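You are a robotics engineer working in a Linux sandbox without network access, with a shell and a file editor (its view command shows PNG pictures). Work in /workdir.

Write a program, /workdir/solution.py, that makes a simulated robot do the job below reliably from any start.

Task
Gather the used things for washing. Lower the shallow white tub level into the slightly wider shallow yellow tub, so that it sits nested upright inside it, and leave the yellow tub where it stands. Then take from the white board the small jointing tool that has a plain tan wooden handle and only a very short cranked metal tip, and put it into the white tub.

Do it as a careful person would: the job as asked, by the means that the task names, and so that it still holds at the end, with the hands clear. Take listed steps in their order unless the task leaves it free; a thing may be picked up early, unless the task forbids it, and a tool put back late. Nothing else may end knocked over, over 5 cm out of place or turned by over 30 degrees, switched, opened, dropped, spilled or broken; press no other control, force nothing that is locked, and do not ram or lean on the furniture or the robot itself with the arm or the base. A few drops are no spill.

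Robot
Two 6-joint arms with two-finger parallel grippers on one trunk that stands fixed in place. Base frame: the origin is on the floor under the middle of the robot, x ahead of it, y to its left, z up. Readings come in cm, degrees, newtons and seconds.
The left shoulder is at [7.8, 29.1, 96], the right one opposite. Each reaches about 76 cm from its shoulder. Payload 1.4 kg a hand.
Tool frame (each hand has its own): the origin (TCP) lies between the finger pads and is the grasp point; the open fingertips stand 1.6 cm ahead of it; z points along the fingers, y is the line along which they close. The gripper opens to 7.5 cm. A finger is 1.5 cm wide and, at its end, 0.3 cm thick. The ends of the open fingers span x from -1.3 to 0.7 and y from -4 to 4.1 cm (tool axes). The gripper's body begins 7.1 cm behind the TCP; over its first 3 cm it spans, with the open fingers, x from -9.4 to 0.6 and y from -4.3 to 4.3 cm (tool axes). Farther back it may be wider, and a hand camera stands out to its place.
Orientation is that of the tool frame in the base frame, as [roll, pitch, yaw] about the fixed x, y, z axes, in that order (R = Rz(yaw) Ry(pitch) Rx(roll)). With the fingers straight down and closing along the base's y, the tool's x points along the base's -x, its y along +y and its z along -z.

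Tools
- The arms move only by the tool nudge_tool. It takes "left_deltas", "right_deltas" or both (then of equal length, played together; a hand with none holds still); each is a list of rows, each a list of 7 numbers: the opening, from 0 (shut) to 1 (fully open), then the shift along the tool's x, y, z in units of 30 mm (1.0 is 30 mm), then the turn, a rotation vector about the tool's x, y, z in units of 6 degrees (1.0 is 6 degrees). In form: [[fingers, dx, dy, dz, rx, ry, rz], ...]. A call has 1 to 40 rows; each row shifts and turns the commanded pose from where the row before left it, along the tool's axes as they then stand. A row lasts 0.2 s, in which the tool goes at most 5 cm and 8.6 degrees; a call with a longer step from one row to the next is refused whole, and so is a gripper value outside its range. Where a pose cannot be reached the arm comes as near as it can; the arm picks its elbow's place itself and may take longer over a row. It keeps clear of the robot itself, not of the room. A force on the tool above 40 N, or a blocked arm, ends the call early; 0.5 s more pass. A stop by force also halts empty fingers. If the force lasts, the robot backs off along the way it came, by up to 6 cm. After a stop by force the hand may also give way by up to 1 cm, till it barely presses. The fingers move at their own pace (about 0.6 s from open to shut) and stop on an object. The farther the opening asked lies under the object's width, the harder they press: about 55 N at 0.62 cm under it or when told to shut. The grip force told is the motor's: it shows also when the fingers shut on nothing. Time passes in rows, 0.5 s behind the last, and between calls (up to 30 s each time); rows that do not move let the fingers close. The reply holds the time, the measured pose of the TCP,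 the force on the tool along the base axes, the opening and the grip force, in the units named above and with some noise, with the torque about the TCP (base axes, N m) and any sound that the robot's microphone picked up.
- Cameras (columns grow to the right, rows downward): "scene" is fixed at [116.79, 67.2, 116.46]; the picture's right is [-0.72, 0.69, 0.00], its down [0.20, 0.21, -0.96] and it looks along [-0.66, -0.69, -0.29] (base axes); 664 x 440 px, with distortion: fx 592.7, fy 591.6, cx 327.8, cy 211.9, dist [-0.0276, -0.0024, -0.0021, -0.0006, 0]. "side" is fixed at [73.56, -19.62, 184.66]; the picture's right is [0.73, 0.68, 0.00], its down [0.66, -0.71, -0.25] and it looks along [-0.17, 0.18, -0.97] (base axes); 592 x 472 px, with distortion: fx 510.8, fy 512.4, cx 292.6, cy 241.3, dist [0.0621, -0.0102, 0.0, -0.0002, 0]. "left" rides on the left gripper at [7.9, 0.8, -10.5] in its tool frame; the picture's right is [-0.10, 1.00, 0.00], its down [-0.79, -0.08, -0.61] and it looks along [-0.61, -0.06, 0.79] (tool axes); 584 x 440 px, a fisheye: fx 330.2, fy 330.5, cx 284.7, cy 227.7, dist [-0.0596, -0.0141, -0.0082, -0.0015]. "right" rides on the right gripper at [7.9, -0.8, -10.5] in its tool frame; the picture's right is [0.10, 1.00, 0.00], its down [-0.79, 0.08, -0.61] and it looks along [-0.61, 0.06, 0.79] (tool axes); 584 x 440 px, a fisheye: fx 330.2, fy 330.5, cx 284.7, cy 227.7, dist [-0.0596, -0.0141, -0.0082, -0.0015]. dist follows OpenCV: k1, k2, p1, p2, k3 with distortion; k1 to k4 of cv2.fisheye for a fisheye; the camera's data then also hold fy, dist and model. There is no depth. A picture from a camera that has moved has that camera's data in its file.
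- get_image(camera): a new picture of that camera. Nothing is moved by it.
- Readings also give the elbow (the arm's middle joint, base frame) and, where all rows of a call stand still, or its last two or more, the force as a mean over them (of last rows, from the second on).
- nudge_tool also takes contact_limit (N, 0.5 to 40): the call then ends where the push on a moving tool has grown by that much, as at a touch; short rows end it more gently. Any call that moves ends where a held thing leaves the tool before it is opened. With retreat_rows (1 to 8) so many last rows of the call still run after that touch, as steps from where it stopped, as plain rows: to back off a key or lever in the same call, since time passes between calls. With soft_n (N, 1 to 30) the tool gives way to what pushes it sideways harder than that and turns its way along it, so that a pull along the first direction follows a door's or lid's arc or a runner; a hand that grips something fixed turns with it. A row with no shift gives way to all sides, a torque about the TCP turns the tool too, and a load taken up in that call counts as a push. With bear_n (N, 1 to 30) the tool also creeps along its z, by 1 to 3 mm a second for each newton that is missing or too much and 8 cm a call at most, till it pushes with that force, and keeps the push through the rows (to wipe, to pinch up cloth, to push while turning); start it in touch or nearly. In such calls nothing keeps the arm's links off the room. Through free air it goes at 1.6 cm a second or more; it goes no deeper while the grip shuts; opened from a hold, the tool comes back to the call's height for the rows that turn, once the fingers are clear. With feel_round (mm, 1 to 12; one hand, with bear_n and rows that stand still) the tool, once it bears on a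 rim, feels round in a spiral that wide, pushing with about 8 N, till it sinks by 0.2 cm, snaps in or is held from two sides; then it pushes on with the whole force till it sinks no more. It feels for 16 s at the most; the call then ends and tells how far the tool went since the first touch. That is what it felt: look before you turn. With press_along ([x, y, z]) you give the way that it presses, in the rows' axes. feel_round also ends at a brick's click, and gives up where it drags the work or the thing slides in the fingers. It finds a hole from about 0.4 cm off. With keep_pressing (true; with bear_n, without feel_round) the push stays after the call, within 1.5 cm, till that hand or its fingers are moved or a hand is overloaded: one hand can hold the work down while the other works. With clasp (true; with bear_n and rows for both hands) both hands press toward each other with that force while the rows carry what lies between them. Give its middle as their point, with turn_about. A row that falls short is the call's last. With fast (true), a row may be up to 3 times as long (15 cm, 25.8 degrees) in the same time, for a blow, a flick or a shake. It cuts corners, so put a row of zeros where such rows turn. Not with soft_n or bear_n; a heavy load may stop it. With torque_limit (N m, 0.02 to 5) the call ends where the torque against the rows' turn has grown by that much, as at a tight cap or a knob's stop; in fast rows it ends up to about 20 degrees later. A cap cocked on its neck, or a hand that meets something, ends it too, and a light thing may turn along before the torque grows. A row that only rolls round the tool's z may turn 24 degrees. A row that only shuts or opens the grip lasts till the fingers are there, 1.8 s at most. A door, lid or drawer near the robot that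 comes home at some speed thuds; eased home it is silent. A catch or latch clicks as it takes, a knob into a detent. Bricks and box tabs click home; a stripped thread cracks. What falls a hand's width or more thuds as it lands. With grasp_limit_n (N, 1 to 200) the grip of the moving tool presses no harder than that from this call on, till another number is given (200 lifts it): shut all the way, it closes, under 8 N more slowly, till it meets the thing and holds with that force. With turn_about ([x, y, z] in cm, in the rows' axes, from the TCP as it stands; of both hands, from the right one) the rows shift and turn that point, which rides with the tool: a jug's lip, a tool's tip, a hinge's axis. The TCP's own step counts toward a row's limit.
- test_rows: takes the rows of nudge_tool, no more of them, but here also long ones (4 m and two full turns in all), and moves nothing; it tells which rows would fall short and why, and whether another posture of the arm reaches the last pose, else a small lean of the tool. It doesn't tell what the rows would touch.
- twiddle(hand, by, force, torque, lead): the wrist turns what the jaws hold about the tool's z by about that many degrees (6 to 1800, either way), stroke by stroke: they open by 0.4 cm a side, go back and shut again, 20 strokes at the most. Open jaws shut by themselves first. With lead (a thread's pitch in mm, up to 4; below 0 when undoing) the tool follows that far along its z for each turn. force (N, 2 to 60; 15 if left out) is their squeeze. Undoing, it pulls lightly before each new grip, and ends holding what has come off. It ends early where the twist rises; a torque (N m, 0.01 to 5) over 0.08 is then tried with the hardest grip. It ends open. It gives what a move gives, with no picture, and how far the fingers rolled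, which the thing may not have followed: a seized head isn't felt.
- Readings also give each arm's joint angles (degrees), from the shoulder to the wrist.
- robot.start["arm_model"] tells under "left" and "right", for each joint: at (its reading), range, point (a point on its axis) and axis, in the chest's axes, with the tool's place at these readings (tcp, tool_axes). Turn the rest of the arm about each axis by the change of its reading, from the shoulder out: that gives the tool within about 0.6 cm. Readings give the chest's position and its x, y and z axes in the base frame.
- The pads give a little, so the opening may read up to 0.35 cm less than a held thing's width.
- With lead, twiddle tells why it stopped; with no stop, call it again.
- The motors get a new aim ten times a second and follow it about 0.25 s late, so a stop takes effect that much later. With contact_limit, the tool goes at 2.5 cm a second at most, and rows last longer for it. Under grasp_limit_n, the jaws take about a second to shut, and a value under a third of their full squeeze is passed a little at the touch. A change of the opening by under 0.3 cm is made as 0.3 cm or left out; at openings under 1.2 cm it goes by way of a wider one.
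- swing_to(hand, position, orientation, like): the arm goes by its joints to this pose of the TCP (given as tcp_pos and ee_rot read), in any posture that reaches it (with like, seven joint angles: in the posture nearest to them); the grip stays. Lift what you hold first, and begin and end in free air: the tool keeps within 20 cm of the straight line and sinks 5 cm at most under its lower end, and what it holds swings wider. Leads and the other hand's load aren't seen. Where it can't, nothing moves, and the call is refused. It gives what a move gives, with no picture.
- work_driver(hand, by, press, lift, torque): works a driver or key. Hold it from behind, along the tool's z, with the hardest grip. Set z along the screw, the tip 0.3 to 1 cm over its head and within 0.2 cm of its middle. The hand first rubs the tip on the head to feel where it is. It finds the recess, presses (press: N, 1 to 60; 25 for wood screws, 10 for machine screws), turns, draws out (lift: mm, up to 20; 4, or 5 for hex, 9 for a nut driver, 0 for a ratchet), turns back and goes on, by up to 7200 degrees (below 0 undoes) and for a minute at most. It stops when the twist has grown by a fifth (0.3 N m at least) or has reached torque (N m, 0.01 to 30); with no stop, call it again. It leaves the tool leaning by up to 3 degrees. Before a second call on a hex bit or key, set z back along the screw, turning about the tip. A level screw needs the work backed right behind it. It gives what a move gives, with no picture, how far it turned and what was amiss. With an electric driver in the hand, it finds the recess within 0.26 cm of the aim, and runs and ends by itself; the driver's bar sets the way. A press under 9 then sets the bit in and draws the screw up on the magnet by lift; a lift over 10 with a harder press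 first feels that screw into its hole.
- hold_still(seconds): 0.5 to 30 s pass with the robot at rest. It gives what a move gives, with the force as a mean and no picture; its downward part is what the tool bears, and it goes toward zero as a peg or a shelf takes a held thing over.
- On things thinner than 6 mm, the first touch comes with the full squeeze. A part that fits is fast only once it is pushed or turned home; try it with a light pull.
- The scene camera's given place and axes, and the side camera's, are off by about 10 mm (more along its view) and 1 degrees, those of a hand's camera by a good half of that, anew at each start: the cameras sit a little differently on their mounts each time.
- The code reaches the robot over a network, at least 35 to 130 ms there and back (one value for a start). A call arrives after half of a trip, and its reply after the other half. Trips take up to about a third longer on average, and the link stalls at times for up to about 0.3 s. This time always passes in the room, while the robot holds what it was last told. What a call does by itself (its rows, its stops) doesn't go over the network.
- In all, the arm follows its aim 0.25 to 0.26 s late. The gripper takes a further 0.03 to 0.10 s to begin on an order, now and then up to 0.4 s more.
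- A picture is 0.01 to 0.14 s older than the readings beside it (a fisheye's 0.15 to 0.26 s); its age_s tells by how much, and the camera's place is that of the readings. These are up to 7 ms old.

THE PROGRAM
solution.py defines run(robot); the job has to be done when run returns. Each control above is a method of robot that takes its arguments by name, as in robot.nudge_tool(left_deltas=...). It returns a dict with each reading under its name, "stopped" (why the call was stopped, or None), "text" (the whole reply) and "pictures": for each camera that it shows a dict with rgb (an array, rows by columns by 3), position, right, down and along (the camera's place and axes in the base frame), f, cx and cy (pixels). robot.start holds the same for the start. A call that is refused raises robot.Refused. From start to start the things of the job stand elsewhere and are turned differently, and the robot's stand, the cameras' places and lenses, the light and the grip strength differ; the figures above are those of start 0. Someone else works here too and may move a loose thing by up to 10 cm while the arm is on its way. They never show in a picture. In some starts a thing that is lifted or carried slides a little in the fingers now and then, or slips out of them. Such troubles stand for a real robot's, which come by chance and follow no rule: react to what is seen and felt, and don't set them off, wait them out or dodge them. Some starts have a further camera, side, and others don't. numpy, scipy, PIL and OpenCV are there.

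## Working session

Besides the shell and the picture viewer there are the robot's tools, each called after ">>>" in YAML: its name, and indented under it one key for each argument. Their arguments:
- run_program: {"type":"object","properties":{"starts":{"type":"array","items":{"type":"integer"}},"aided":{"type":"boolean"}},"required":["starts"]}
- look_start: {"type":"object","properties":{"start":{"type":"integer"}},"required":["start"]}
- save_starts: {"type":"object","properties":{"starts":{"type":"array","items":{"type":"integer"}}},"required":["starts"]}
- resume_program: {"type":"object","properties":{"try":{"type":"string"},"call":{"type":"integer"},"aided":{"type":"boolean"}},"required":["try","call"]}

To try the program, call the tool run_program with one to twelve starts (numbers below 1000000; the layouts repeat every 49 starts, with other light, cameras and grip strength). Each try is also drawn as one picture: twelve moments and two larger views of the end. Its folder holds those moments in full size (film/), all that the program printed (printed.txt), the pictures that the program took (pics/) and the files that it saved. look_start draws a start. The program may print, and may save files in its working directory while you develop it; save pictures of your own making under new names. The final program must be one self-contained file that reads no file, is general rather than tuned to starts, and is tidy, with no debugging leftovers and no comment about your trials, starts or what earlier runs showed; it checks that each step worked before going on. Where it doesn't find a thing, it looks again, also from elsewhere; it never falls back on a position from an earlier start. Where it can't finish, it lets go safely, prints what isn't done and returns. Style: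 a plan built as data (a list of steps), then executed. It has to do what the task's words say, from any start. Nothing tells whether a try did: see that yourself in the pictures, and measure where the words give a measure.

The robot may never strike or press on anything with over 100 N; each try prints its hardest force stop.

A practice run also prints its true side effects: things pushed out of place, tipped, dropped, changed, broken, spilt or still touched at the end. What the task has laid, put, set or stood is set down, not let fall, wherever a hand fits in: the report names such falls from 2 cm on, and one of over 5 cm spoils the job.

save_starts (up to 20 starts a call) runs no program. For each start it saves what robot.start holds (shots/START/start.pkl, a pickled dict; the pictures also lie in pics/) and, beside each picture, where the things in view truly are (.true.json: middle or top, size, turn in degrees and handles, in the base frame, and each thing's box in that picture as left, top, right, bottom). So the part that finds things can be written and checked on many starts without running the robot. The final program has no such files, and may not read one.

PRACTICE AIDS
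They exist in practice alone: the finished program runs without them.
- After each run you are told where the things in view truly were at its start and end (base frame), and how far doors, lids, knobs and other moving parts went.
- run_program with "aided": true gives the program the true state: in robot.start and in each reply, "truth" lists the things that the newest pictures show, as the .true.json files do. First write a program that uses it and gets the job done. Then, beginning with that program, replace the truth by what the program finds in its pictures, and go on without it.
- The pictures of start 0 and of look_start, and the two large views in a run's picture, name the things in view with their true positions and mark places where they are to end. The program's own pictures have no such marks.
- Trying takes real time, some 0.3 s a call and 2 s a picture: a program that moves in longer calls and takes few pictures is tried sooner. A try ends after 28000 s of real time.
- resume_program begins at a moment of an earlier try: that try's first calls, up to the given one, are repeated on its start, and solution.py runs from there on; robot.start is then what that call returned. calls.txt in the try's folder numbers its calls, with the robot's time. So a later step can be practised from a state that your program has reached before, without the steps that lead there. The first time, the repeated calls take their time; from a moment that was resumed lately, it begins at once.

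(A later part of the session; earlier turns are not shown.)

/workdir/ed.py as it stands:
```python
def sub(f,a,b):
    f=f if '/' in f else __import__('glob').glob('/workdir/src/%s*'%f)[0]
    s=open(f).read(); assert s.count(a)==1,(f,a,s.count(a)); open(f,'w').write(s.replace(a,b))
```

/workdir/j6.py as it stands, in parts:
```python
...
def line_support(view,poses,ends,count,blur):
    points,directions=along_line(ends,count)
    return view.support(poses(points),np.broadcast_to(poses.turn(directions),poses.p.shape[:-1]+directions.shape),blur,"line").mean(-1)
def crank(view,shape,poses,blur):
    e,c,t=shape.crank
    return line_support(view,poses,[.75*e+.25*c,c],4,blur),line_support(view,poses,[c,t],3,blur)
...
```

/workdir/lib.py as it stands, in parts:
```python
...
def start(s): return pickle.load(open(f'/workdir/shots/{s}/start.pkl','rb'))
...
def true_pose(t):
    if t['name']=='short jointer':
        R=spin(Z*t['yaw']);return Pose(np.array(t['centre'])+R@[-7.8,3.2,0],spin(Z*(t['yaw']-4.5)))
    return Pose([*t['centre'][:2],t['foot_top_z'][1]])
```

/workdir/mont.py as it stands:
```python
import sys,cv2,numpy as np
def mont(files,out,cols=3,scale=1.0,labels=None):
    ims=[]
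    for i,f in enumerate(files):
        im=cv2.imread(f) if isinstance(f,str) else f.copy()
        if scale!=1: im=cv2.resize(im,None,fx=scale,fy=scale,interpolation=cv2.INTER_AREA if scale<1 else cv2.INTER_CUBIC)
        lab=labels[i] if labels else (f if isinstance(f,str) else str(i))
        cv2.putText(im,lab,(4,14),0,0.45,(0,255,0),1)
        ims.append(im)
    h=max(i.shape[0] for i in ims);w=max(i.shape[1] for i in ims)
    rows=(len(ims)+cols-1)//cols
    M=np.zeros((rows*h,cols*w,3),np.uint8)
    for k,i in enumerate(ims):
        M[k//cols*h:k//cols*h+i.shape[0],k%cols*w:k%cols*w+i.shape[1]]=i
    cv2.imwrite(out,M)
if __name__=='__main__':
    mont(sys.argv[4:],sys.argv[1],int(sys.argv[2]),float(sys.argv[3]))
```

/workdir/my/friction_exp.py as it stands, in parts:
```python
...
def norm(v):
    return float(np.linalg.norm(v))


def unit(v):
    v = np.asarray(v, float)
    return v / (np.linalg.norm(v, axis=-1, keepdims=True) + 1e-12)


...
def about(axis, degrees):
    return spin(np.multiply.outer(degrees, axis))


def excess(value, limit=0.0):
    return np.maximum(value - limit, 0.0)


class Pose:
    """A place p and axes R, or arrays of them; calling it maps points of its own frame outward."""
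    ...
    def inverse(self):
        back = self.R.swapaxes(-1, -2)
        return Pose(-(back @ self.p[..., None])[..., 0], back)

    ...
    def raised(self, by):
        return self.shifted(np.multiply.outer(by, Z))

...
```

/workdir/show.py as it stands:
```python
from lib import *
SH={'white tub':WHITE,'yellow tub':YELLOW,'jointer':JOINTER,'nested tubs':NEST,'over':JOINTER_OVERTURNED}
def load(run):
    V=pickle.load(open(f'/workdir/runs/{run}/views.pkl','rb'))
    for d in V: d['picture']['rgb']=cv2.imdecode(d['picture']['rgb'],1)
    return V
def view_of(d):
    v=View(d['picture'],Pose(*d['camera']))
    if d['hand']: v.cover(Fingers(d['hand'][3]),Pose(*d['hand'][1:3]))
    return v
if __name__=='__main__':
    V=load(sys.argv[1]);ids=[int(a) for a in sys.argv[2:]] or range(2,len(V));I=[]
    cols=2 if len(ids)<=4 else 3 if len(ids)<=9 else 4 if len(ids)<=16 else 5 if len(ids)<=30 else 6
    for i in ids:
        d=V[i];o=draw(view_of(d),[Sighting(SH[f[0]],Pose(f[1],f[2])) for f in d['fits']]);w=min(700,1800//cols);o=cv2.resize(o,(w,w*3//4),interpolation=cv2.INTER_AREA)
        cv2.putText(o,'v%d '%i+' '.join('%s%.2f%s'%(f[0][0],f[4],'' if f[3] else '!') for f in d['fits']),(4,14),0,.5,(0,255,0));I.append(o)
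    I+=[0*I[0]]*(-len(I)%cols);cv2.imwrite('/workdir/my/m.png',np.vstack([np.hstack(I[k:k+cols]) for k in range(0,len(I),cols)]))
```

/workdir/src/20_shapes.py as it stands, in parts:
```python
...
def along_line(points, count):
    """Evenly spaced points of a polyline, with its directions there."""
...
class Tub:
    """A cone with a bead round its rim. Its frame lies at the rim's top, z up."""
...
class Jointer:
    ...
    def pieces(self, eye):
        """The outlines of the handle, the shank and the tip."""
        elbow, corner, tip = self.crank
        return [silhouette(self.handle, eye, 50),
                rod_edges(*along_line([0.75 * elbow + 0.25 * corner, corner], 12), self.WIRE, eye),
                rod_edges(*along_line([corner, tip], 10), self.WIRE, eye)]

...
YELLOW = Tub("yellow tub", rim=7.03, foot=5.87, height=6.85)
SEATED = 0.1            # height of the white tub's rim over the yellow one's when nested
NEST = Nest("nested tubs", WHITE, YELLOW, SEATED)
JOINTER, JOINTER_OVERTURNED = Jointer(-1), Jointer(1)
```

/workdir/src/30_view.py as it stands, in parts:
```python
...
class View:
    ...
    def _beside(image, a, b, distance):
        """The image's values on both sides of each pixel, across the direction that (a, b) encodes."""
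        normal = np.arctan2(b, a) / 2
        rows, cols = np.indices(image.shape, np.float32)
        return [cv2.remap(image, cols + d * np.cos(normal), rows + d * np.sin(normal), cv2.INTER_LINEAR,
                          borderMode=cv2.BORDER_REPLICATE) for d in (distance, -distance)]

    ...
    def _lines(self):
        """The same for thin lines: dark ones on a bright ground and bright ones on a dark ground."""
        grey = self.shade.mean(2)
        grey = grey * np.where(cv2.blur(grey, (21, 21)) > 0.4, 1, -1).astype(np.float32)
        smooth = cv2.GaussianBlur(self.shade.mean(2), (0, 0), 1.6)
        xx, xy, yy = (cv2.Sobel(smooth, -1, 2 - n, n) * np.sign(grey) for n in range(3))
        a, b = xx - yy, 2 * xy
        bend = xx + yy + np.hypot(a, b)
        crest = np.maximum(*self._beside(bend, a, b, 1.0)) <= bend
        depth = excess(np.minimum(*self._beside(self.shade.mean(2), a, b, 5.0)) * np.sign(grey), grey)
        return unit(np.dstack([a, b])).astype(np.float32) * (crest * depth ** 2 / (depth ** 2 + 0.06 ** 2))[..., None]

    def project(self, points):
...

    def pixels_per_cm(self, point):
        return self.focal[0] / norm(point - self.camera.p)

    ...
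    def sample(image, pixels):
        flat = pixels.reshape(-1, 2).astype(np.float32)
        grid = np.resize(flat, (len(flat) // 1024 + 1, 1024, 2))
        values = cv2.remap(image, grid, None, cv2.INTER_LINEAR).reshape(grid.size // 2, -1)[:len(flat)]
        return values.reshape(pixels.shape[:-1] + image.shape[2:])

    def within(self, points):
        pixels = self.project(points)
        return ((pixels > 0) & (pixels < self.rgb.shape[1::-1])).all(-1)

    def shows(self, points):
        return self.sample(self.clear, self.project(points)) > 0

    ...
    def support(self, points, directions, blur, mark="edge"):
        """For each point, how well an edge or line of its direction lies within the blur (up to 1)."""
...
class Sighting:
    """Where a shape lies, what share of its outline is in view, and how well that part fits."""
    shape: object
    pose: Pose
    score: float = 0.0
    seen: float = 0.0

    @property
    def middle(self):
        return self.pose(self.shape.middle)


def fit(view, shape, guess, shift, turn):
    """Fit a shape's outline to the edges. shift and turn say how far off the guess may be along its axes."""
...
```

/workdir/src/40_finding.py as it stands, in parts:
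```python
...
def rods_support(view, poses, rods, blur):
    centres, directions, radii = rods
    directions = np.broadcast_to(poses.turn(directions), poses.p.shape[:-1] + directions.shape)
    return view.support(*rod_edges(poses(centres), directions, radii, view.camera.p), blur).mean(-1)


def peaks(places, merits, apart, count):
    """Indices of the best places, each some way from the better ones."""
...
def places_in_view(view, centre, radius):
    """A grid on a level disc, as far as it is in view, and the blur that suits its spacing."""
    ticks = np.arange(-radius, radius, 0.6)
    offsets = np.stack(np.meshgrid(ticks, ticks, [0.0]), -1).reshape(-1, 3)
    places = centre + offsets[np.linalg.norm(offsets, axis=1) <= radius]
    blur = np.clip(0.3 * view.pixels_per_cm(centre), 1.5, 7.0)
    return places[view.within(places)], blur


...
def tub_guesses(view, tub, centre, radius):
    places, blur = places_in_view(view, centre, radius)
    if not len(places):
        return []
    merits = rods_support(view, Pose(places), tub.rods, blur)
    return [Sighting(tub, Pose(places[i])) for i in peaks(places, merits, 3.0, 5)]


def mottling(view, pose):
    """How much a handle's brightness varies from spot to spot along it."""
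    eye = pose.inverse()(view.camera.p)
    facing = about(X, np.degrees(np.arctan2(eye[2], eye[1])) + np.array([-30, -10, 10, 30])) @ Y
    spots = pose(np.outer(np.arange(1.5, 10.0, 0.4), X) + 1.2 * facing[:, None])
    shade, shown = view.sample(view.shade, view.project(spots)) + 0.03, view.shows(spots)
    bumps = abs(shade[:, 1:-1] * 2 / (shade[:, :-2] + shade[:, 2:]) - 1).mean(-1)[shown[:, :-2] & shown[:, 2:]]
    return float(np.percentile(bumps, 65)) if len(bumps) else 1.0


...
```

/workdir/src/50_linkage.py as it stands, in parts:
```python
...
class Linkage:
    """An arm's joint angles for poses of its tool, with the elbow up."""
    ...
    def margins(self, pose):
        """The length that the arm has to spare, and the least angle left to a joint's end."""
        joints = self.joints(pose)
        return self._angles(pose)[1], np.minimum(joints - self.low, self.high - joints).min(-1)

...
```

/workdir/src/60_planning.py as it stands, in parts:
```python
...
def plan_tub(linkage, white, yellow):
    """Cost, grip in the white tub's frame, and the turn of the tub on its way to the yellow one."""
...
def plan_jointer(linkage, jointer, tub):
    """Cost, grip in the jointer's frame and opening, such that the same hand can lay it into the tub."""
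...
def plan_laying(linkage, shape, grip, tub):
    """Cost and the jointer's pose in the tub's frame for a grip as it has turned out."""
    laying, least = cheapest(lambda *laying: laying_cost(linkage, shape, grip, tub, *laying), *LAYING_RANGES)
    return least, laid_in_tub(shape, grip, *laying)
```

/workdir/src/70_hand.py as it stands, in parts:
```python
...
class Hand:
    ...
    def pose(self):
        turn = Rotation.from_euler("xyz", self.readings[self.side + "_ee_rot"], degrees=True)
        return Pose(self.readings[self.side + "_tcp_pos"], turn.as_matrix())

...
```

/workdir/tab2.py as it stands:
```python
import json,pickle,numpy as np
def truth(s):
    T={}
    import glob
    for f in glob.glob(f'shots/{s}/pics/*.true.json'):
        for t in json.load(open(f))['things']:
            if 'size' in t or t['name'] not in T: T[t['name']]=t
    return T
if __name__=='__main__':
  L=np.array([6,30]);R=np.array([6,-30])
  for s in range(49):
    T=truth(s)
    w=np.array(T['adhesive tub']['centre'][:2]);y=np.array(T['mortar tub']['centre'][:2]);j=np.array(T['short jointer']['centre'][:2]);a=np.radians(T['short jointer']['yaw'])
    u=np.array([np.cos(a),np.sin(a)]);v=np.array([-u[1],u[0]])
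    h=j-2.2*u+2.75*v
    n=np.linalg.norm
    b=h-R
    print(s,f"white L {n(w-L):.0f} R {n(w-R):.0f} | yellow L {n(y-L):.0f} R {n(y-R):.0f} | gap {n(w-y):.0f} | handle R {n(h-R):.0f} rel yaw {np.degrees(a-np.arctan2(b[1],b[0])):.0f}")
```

View /workdir/my/m.png

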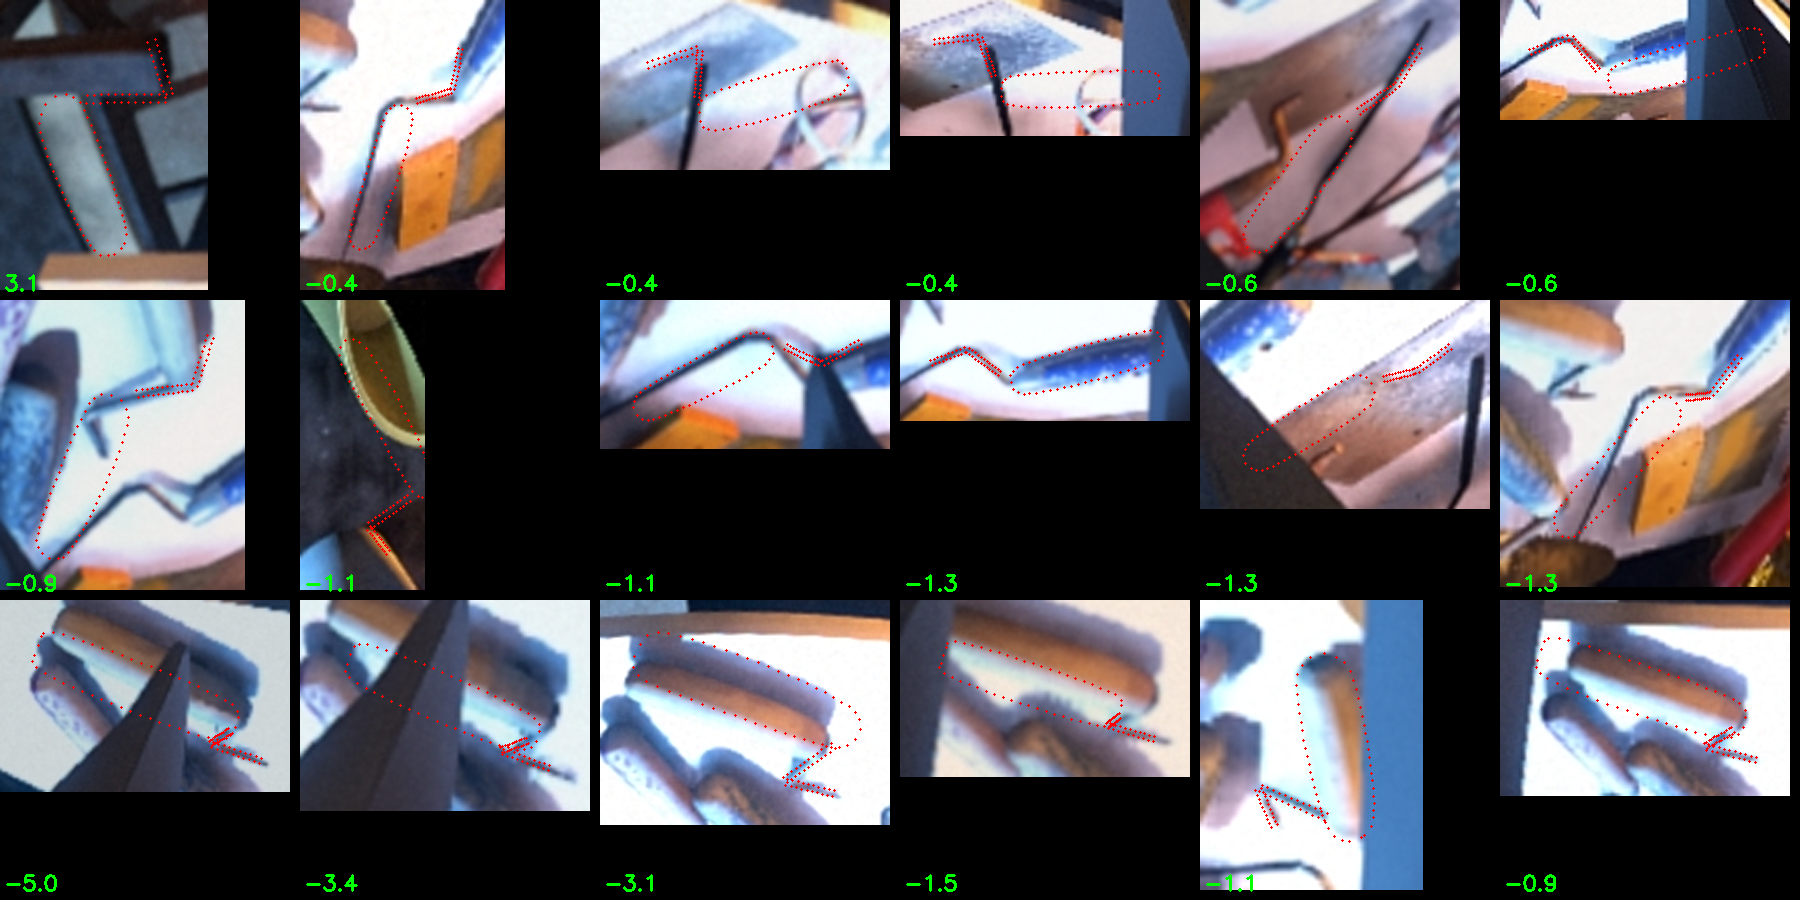

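```bash
cd /workdir; cat > j8.py <<'E'
from j6 import *
R=pickle.load(open('my/j6.pkl','rb'))
def sc(f,mode):
    b,fr,l,r,sE,tE,sL,tL,be,mot,con,warm,gr=f
    P=np.array([[b,fr,(l+r)/2,(sE+sL)/2,(tE+tL)/2],[b,fr,l,r,(sE+sL)/2,(tE+tL)/2],[b,fr,max(l,r),sE,tL],[b,fr,l,r,sE,tE,tL],[b,fr,fr,l,r,sE,tE,tL]][mode%5])
    n=np.isnan(P).sum();P=np.sort(P[~np.isnan(P)])
    if len(P)<3: return 0
    base=[np.r_[P,P[:2]].mean(),np.r_[P,P[:3],P[:3]].mean(),np.exp(np.log(np.maximum(P,0)+.1).mean())-.1][mode//5]
    return base-.06*n-.3*max(be-.1,0)-.5*max(mot-.42,0)-.3*max(.8-gr,0)
for mode in range(15):
    T=[];Fa=[];w=0
    for r in R:
        if not len(r['ok']): continue
        s=np.array([sc(f,mode) for f in r['F']]);ok=np.array(r['ok'])
        if ok.any() and r['vis']>.85: T.append(s[ok].max());w+=s[ok].max()<s[~ok].max(initial=0)
        Fa.append(s[~ok].max(initial=0))
    Fa=np.sort(Fa)[::-1];T=np.array(T)
    print(mode,'false',Fa[[0,1,2,4,9]],'true',np.percentile(T,[5,10,25,50]),'recall@max %.2f @3rd %.2f'%((T>Fa[0]).mean(),(T>Fa[2]).mean()),'lost',w)
E
python j8.py
```

```text
0 false [0.51 0.48 0.44 0.43 0.42] true [0.35 0.41 0.5  0.58] recall@max 0.71 @3rd 0.87 lost 3
1 false [0.51 0.47 0.47 0.46 0.43] true [0.34 0.41 0.49 0.57] recall@max 0.68 @3rd 0.78 lost 4
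2 false [0.53 0.53 0.5  0.48 0.45] true [0.4  0.43 0.52 0.6 ] recall@max 0.72 @3rd 0.77 lost 3
3 false [0.52 0.49 0.48 0.47 0.45] true [0.38 0.4  0.49 0.57] recall@max 0.68 @3rd 0.77 lost 4
4 false [0.49 0.48 0.45 0.44 0.41] true [0.35 0.41 0.49 0.58] recall@max 0.77 @3rd 0.87 lost 2
5 false [0.51 0.48 0.46 0.42 0.4 ] true [0.35 0.42 0.49 0.57] recall@max 0.68 @3rd 0.83 lost 2
6 false [0.48 0.46 0.43 0.42 0.4 ] true [0.32 0.39 0.47 0.55] recall@max 0.73 @3rd 0.82 lost 3
7 false [0.54 0.51 0.51 0.47 0.44] true [0.41 0.42 0.51 0.59] recall@max 0.63 @3rd 0.74 lost 3
8 false [0.5  0.46 0.44 0.42 0.41] true [0.34 0.38 0.46 0.55] recall@max 0.67 @3rd 0.81 lost 3
9 false [0.46 0.43 0.41 0.41 0.37] true [0.32 0.36 0.47 0.55] recall@max 0.77 @3rd 0.87 lost 2
10 false [0.54 0.5  0.47 0.45 0.42] true [0.36 0.43 0.52 0.6 ] recall@max 0.69 @3rd 0.83 lost 3
11 false [0.53 0.5  0.47 0.45 0.43] true [0.35 0.42 0.5  0.6 ] recall@max 0.65 @3rd 0.82 lost 3
12 false [0.56 0.56 0.54 0.49 0.45] true [0.38 0.44 0.54 0.63] recall@max 0.69 @3rd 0.73 lost 3
13 false [0.51 0.51 0.49 0.47 0.45] true [0.38 0.41 0.5  0.59] recall@max 0.72 @3rd 0.82 lost 3
14 false [0.51 0.47 0.45 0.45 0.42] true [0.36 0.41 0.51 0.6 ] recall@max 0.77 @3rd 0.87 lost 2
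```

```bash
cd /workdir; python - <<'E'
from ed import sub
sub('20','SEATED = 0.1 ','SEATED = 0.85')
s=open('src/40_finding.py').read()
a=s.index('def mottling')
s=s[:a]+'''def line_support(view, poses, start, end, blur):
    points, directions = along_line([start, end], 4)
    directions = np.broadcast_to(poses.turn(directions), poses.p.shape[:-1] + directions.shape)
    return view.support(poses(points), directions, blur, "line").mean(-1)


def crank_support(view, shape, poses, blur):
    """How well wire is seen along the shank and along the tip."""
    elbow, corner, tip = shape.crank
    return [line_support(view, poses, 0.75 * elbow + 0.25 * corner, corner, blur),
            line_support(view, poses, corner, tip, blur)]


def overlong(view, shape, poses, blur):
    """How well wire is seen beyond the end of the short tip."""
    _, corner, tip = shape.crank
    return excess(line_support(view, poses, tip + 0.3 * (tip - corner), tip + 0.9 * (tip - corner), blur), 0.1)


def mottling(view, pose):
    """How much a handle's brightness varies from spot to spot along it."""
    eye = pose.inverse()(view.camera.p)
    facing = about(X, np.degrees(np.arctan2(eye[2], eye[1])) + np.array([-30, -10, 10, 30])) @ Y
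    spots = pose(np.outer(np.arange(1.5, 10.0, 0.4), X) + 1.2 * facing[:, None])
    shade, shown = view.sample(view.shade, view.project(spots)) + 0.03, view.shows(spots)
    bumps = abs(shade[:, 1:-1] * 2 / (shade[:, :-2] + shade[:, 2:]) - 1).mean(-1)[shown[:, :-2] & shown[:, 2:]]
    return float(np.percentile(bumps, 65)) if len(bumps) else 1.0


def jointer_match(view, found):
    """High only where the handle's sides and ends, the shank and the tip all fit, as far as they are in view."""
    eye = found.pose.inverse()(view.camera.p)
    (points, directions), *crank = found.shape.pieces(eye)
    butt, front, left = points[:, 0] < 0.45, points[:, 0] > 10.85, points @ np.cross(X, eye) > 0
    side = ~butt & ~front
    parts = [(points[part], directions[part], "edge") for part in (butt, front, front, side & left, side & ~left)]
    parts += [(*part, "edge") for part in crank] + [(*along_line(found.shape.crank[1:], 5), "line")]
    scores = []
    for points, directions, mark in parts:
        shown = view.shows(found.pose(points))
        if shown.sum() >= 3:
            scores.append(view.support(found.pose(points[shown]), found.pose.turn(directions[shown]), 1.5, mark).mean())
    return np.mean(scores + sorted(scores)[:2]) - 0.03 * (len(parts) - len(scores)) if len(scores) > 3 else 0.0


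def jointer_likeness(view, found):
    """The match, less what speaks for another tool or for no tool: a mottled handle, a long tip, a dark ground."""
    ground = np.median(view.sample(view.shade, view.project(found.pose(found.shape.crank[2] + 1.5 * Tub.RING[::6]))))
    return (jointer_match(view, found) - 15 * excess(mottling(view, found.pose), 0.014) - 0.1 * (ground < 0.6)
            - 0.3 * overlong(view, found.shape, found.pose, 2.5) - 0.05 * (found.shape is JOINTER_OVERTURNED))


def jointer_guesses(view, shape, centre, radius, count):
    """First any bent wire like the crank, then those with a handle on them, a little nearer or farther too."""
    eye, corner = view.camera.p, shape.crank[1]
    places = places_in_view(view, centre - Z, radius + 7.0)
    places = places[unit(eye - places)[:, 2] > 0.35]
    if not len(places):
        return []
    blur = min(7.0, 0.3 * np.median(view.pixels_per_cm(places)))
    turns = about(Z, np.arange(0, 360, 12.0))
    merits = np.array([np.minimum(*crank_support(view, shape, Pose(places - R @ corner, R), blur)) for R in turns])
    turn, place = np.unravel_index(np.argsort(-merits.ravel())[:600], merits.shape)
    twist, scale = np.reshape(np.meshgrid(np.arange(-6, 7, 3.0), [0.86, 0.93, 1.0, 1.07, 1.15]), (2, -1))
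    R = (turns[turn, None] @ about(Z, twist)).reshape(-1, 3, 3)
    poses = Pose((eye + (places[place, None] - eye) * scale[:, None]).reshape(-1, 3) - R @ corner, R)
    handle = rods_support(view, poses, along_line([X, X * 10.5], 6) + (1.22,), 0.8 * blur)
    parts = np.array([handle, *crank_support(view, shape, poses, 0.8 * blur)])
    merits = parts.mean(0) + parts.min(0) + 0.5 * handle - 0.7 * overlong(view, shape, poses, 0.8 * blur)
    marks = view.project(poses(np.array([2 * X, corner]))).reshape(-1, 4)
    return [Sighting(shape, poses[i]) for i in peaks(marks, merits, 5 * blur, count)]


def best_fit(view, guesses, judge, shift, turn):
    """Fit each guess; the one that is then judged best, if it is good enough."""
    fits = [fit(view, guess.shape, guess.pose, shift, turn) for guess in guesses]
    for found in fits:
        found.merit = float(judge(view, found))
    return max((found for found in fits if found.merit > 0.43), key=lambda found: found.merit, default=None)


def follow(view, last, slack=1.0):
    """Find a thing close to where it was last seen."""
    if isinstance(last.shape, Tub):
        return best_fit(view, [last], tub_likeness, 0.7 * slack, np.array([2.5, 2.5, 0]) * slack)
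    return best_fit(view, [last], jointer_match, np.array([0.6, 0.5, 0.3]) * slack, 2.5 * slack)


def search(view, shape, centre, radius):
    """Look for a thing that rests level, with its middle on a disc."""
    if isinstance(shape, Tub):
        return best_fit(view, tub_guesses(view, shape, centre, radius), tub_likeness, 0.7, (2.5, 2.5, 0))
    guesses = jointer_guesses(view, JOINTER, centre, radius, 8) + jointer_guesses(view, JOINTER_OVERTURNED, centre, radius, 2)
    return best_fit(view, guesses, jointer_likeness, (0.6, 0.5, 0.3), 2.5)


'''
s=s.replace('''    """A grid on a level disc, as far as it is in view, and the blur that suits its spacing."""''','''    """A grid on a level disc, as far as it is in view."""''')
s=s.replace('''    blur = np.clip(0.3 * view.pixels_per_cm(centre), 1.5, 7.0)
    return places[view.within(places)], blur''','''    return places[view.within(places)]''')
s=s.replace('''    places, blur = places_in_view(view, centre, radius)
    if not len(places):
        return []
    merits = rods_support(view, Pose(places), tub.rods, blur)''','''    places = places_in_view(view, centre, radius)
    if not len(places):
        return []
    merits = rods_support(view, Pose(places), tub.rods, np.clip(0.3 * view.pixels_per_cm(centre), 1.5, 7.0))''')
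open('src/40_finding.py','w').write(s)
sub('30','''    def pixels_per_cm(self, point):
        return self.focal[0] / norm(point - self.camera.p)''','''    def pixels_per_cm(self, points):
        return self.focal[0] / np.linalg.norm(points - self.camera.p, axis=-1)''')
sub('30','''    """Where a shape lies, what share of its outline is in view, and how well that part fits."""''','''    """Where a shape lies, how well its outline fits, what share of that is in view, and the verdict on it."""''')
sub('30','''    seen: float = 0.0
''','''    seen: float = 0.0
    merit: float = 0.0
''')
sub('30','''        grey = self.shade.mean(2)
        grey = grey * np.where(cv2.blur(grey, (21, 21)) > 0.4, 1, -1).astype(np.float32)
        smooth = cv2.GaussianBlur(self.shade.mean(2), (0, 0), 1.6)
        xx, xy, yy = (cv2.Sobel(smooth, -1, 2 - n, n) * np.sign(grey) for n in range(3))
        a, b = xx - yy, 2 * xy
        bend = xx + yy + np.hypot(a, b)
        crest = np.maximum(*self._beside(bend, a, b, 1.0)) <= bend
        depth = excess(np.minimum(*self._beside(self.shade.mean(2), a, b, 5.0)) * np.sign(grey), grey)
''','''        grey = self.shade.mean(2)
        ground, smooth = np.sign(cv2.blur(grey, (21, 21)) - 0.4), cv2.GaussianBlur(grey, (0, 0), 1.6)
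        xx, xy, yy = (ground * cv2.Sobel(smooth, -1, 2 - n, n) for n in range(3))
        a, b = xx - yy, 2 * xy
        bend = xx + yy + np.hypot(a, b)
        crest = np.maximum(*self._beside(bend, a, b, 1.0)) <= bend
        depth = excess(np.minimum(*(ground * (side - grey) for side in self._beside(grey, a, b, 5.0))))
''')
E
cat > j9.py <<'E'
from show import *
import os
from multiprocessing import Pool
CASES=[(os.path.basename(p),k) for p in sorted(glob.glob('runs/016_*')) for k in range(2,8)]+[(os.path.basename(p),2) for p in sorted(glob.glob('runs/01[34]_*'))]
def one(case):
    run,k=case
    s=int(run.split('start')[1])%49;tp=true_pose(truth(s)['short jointer']);v=view_of(load(run)[k])
    f=search(v,JOINTER,np.array([45.,0,79.1]),55)
    if not f: return '  --- '
    P=np.array([X*0,X*11,JOINTER.crank[2]]);a=v.project(f.pose(P))-v.project(tp(P))
    return ('  ' if norm(a.mean(0))<45 and abs(a-a.mean(0)).max()<16 else ' !')+'%.2f'%f.merit
if __name__=='__main__':
    with Pool(2) as p: R=p.map(one,CASES,1)
    for k in range(0,len(R),6): print(CASES[k][0],''.join(R[k:k+6]))
E
time OMP_NUM_THREADS=1 python j9.py
```

```text
016_start0   0.69  0.71  ---   0.66  0.63  --- 
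016_start13   0.62  0.45 !0.43  0.56  0.59 !0.48
016_start2   0.65  0.66  0.47  0.63  0.54  --- 
016_start23  !0.59  0.50  0.59  0.44 !0.46  0.54
016_start26   ---   ---   0.63  0.46  ---   0.64
016_start3   0.64  0.66  ---   0.56  0.55 !0.43
016_start32   ---   0.51  0.46  ---  !0.45  0.53
016_start44   0.68  0.67  ---   0.55  0.52  --- 
016_start46   0.60  0.61  0.56  0.46  0.57  0.64
016_start72  !0.52  0.52  0.66  0.50  0.50  --- 
016_start75   0.46  0.52  0.63  ---   ---   0.65
016_start81   0.48  0.52  0.52  0.47 !0.49  0.53
013_start0   0.67  0.68  0.67  0.68  0.50  --- 
013_start3   0.62  ---   0.61  0.68  0.66  0.68
014_start34   0.56  0.56  0.44  0.61  0.70  0.64
014_start52   0.69  0.65  0.63  0.68  0.69  0.71
real	3m1.853s
user	5m48.092s
sys	0m9.700s
```

```bash
cd /workdir; cat > t11.py <<'E'
from lib import *
import lib
from multiprocessing import Pool
np.set_printoptions(precision=0,suppress=True,linewidth=170)
_c=cheapest
def cheapest(*a):
    global last
    r=_c(*a);last=r[0];return r
lib.cheapest=cheapest
def one(s):
    T=truth(s);d=start(s);L={k:Linkage(d['arm_model'][k],np.array(d['chest position'])) for k in('left','right')}
    w,y,j=[true_pose(T[n]) for n in('adhesive tub','mortar tub','short jointer')];o=[]
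    for k in L:
        c,g,*_=plan_tub(L[k],w,y);o.append((c,k,last,L[k].margins(w@g)[0],L[k].margins((w@g).raised(8.6))[0]))
    c,k,x,sp,sp2=min(o,key=lambda a:a[0])
    c2,g,op=plan_jointer(L['right'],Sighting(JOINTER,j),y.raised(.85));x2=last
    c3,p=plan_laying(L['right'],JOINTER,g,y.raised(.85))
    return '%2d %s %.1f %s sp %.1f %.1f | %.1f %s sp %.1f | %.1f sp %.1f drop %.1f %s'%(s,k[0],c,x[1:],sp,sp2,c2,x2[:4],L['right'].margins(j@g)[0],c3,L['right'].margins(y.raised(8)@p@g)[0],p(JOINTER.middle)[2]+2.5,last[:3])
if __name__=='__main__':
    with Pool(2) as p: print('\n'.join(p.map(one,[int(a) for a in sys.argv[1:]] or range(49))))
E
OMP_NUM_THREADS=1 python t11.py | sed 's/\.\([] ]\)/\1/g; s/  */ /g'
```

```text
 0 l 3.8 [ 58 11 -48 -24] sp 1.5 0.5 | 0.2 [ 7 26 -2 1] sp 4.6 | 0.2 sp 2.5 drop 0.2 [ 48 28 -10]
 1 l 0.1 [ 30 0 -20 -28] sp 9.2 6.7 | 0.2 [ 7 28 4 1] sp 4.3 | 0.1 sp 20.8 drop 0.1 [ 28 28 -13]
 2 l 0.2 [ 33 -0 -36 -40] sp 4.8 2.6 | 0.4 [ 7 30 -8 0] sp 2.9 | 0.2 sp 22.6 drop 0.2 [47 29 -8]
 3 l 0.1 [ 31 -0 -16 -29] sp 5.1 2.8 | 0.2 [ 7 18 -4 1] sp 8.5 | 0.1 sp 3.9 drop 0.1 [ 41 28 -12]
 4 l 0.1 [ 30 -0 -28 -45] sp 5.2 2.9 | 0.2 [ 7 27 0 1] sp 4.8 | 0.2 sp 23.3 drop 0.1 [ 28 28 -11]
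 5 l 1.0 [ 46 -1 24 -22] sp 3.7 2.0 | 0.3 [ 7 29 -1 0] sp 2.7 | 0.2 sp 5.5 drop 0.2 [51 29 -8]
 6 l 0.6 [ 41 -0 14 -45] sp 4.1 2.2 | 0.2 [ 7 18 -1 0] sp 4.6 | 0.1 sp 21.8 drop 0.1 [ 52 28 -12]
 7 l 0.8 [ 43 -0 23 -22] sp 3.9 2.1 | 0.2 [ 7 26 5 1] sp 7.0 | 0.2 sp 2.6 drop 0.1 [ 52 28 -18]
 8 l 8.2 [ 58 23 -51 -10] sp 0.5 -0.5 | 3.0 [ 10 15 -37 0] sp 3.4 | 1.6 sp 2.2 drop 1.6 [107 47 -11]
 9 l 0.1 [ 29 0 4 -33] sp 5.2 2.9 | 0.2 [ 7 26 2 1] sp 3.6 | 0.1 sp 15.8 drop 0.1 [ 42 28 -14]
10 l 0.1 [ 29 -0 -17 -30] sp 5.2 2.9 | 0.1 [ 6 22 -2 1] sp 6.9 | 0.2 sp 11.9 drop 0.2 [ 39 28 -10]
11 l 1.5 [ 52 2 -26 -19] sp 3.1 1.8 | 1.0 [ 8 26 2 1] sp 3.6 | 0.9 sp 1.4 drop 0.6 [ 59 34 -18]
12 l 0.2 [ 33 -0 -37 -40] sp 4.9 2.7 | 0.2 [ 7 24 1 1] sp 3.8 | 0.1 sp 17.0 drop 0.1 [ 31 28 -14]
13 l 0.2 [ 32 -0 -29 -45] sp 4.9 2.7 | 0.2 [ 7 12 0 1] sp 5.5 | 0.1 sp 17.7 drop 0.1 [ 30 28 -16]
14 l 0.5 [ 39 -0 7 -37] sp 4.3 2.3 | 0.2 [ 7 20 -3 0] sp 5.6 | 0.1 sp 15.5 drop 0.1 [ 47 28 -12]
15 l 2.3 [ 58 4 -33 -20] sp 2.4 1.4 | 0.4 [ 6 30 2 1] sp 2.7 | 0.3 sp 2.3 drop 0.2 [45 28 -8]
16 l 0.2 [ 32 0 14 -26] sp 4.9 2.7 | 0.3 [ 7 23 -3 1] sp 10.5 | 0.1 sp 8.3 drop 0.1 [ 43 28 -12]
17 l 0.6 [ 41 -0 15 -43] sp 4.1 2.2 | 0.2 [ 7 12 3 0] sp 4.9 | 0.1 sp 15.6 drop 0.1 [ 34 28 -26]
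18 l 5.7 [ 58 17 -50 -22] sp 1.0 -0.0 | 0.2 [ 7 25 1 0] sp 3.3 | 0.1 sp 6.4 drop 0.1 [ 51 28 -12]
19 l 0.1 [ 31 -0 -31 -32] sp 5.1 2.8 | 0.2 [ 7 12 0 1] sp 5.2 | 0.1 sp 9.3 drop 0.1 [ 50 28 -16]
20 l 0.1 [ 30 -0 -29 -40] sp 5.2 2.9 | 0.2 [ 7 26 1 0] sp 4.0 | 0.1 sp 20.5 drop 0.1 [ 44 28 -13]
21 l 3.3 [ 58 9 -39 -23] sp 1.7 0.7 | 0.2 [ 6 26 2 0] sp 4.7 | 0.2 sp 2.8 drop 0.2 [ 45 28 -10]
22 l 0.2 [ 34 0 10 -34] sp 4.9 2.7 | 0.3 [ 7 24 -5 1] sp 4.3 | 0.2 sp 19.5 drop 0.2 [37 28 -9]
23 l 0.2 [ 32 -0 -7 -74] sp 17.2 14.1 | 2.3 [ 6 28 -38 1] sp 2.2 | 1.0 sp 34.6 drop 1.0 [31 31 24]
24 l 0.5 [ 39 -0 27 -27] sp 4.3 2.3 | 0.2 [ 6 23 -1 1] sp 4.1 | 0.2 sp 8.1 drop 0.2 [47 29 -9]
25 l 0.0 [ 26 -0 -12 -31] sp 5.9 3.4 | 0.2 [ 7 18 -4 1] sp 8.4 | 0.1 sp 11.2 drop 0.1 [ 45 28 -12]
26 l 0.1 [ 30 -0 -2 -59] sp 19.5 16.2 | 1.2 [ 7 23 -29 1] sp 2.7 | 0.4 sp 24.3 drop 0.4 [48 32 5]
27 l 1.2 [ 49 -1 25 -37] sp 3.4 1.9 | 0.2 [ 7 20 3 0] sp 5.0 | 0.1 sp 16.5 drop 0.1 [ 54 28 -13]
28 l 1.1 [ 47 -1 11 -39] sp 3.6 2.0 | 0.2 [ 7 21 3 1] sp 8.7 | 0.1 sp 17.9 drop 0.1 [ 47 28 -15]
29 l 0.4 [ 36 0 27 -31] sp 4.5 2.4 | 0.2 [ 7 21 -0 1] sp 6.0 | 0.1 sp 13.5 drop 0.1 [ 54 28 -14]
30 l 0.0 [ 26 -0 -5 -38] sp 5.9 3.5 | 0.2 [ 7 18 -0 1] sp 4.2 | 0.1 sp 15.7 drop 0.1 [ 43 28 -19]
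31 l 0.6 [ 41 -0 22 -21] sp 4.1 2.2 | 0.2 [ 7 23 -0 1] sp 10.2 | 0.1 sp 3.8 drop 0.1 [ 55 28 -14]
32 l 0.0 [ 25 -0 -5 -48] sp 10.2 7.5 | 2.0 [ 7 25 -38 1] sp 1.8 | 0.7 sp 29.9 drop 0.7 [61 33 17]
33 l 0.3 [ 35 -0 -30 -29] sp 4.6 2.5 | 0.2 [ 7 26 -1 1] sp 7.6 | 0.1 sp 10.4 drop 0.1 [ 37 28 -14]
34 l 0.0 [ 25 0 -4 -41] sp 8.5 5.9 | 0.2 [ 7 14 1 1] sp 6.1 | 0.1 sp 17.3 drop 0.1 [ 47 28 -19]
35 l 7.5 [ 58 -22 47 -26] sp 0.6 -0.4 | 0.2 [ 7 15 -3 1] sp 7.6 | 0.1 sp 4.8 drop 0.1 [ 45 28 -11]
36 l 0.4 [ 36 0 14 -28] sp 4.5 2.5 | 0.2 [ 6 21 3 1] sp 6.0 | 0.1 sp 7.2 drop 0.1 [ 32 28 -11]
37 l 10.3 [ 58 -27 56 -20] sp 0.1 -0.8 | 0.4 [ 7 28 -2 1] sp 5.6 | 0.4 sp 1.9 drop 0.2 [ 50 29 -10]
38 l 0.1 [ 30 -0 -23 -32] sp 5.1 2.8 | 0.2 [ 7 25 -1 1] sp 7.8 | 0.1 sp 14.1 drop 0.1 [ 51 28 -11]
39 l 0.8 [ 44 -0 33 -23] sp 3.9 2.1 | 0.2 [ 7 26 -2 1] sp 11.3 | 0.1 sp 5.8 drop 0.1 [ 55 28 -11]
40 l 0.3 [ 36 0 27 -22] sp 4.5 2.5 | 0.2 [ 7 22 3 1] sp 6.0 | 0.1 sp 4.3 drop 0.1 [ 48 28 -17]
41 l 0.6 [ 40 0 -28 -5] sp 4.1 2.2 | 1.6 [10 23 -3 1] sp 3.5 | 1.2 sp 2.1 drop 1.1 [ 0 41 37]
42 l 0.0 [ 28 -0 -20 -30] sp 5.3 3.0 | 0.2 [ 7 23 -1 1] sp 3.4 | 0.2 sp 13.1 drop 0.2 [ 49 28 -10]
43 l 0.6 [ 40 -0 21 -27] sp 4.2 2.3 | 0.3 [ 7 22 10 1] sp 5.1 | 0.1 sp 9.0 drop 0.1 [ 44 28 -19]
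44 l 0.1 [ 29 0 -7 -45] sp 5.3 3.0 | 0.2 [ 7 21 -1 1] sp 9.2 | 0.1 sp 23.3 drop 0.1 [ 54 28 -11]
45 l 3.2 [ 58 9 -33 -31] sp 1.8 0.8 | 0.2 [ 7 22 -2 0] sp 9.7 | 0.1 sp 13.7 drop 0.1 [ 60 28 -11]
46 l 0.0 [ 28 -0 -18 -50] sp 18.8 15.5 | 1.1 [ 7 26 -26 1] sp 2.6 | 0.4 sp 35.5 drop 0.4 [23 32 6]
47 l 1.0 [ 46 1 -27 -29] sp 3.6 2.0 | 0.2 [ 7 25 -2 1] sp 4.2 | 0.1 sp 9.5 drop 0.1 [ 38 28 -12]
48 l 0.2 [ 34 0 9 -29] sp 4.8 2.7 | 0.4 [ 7 28 -2 0] sp 2.5 | 0.2 sp 14.5 drop 0.2 [52 29 -8]
```

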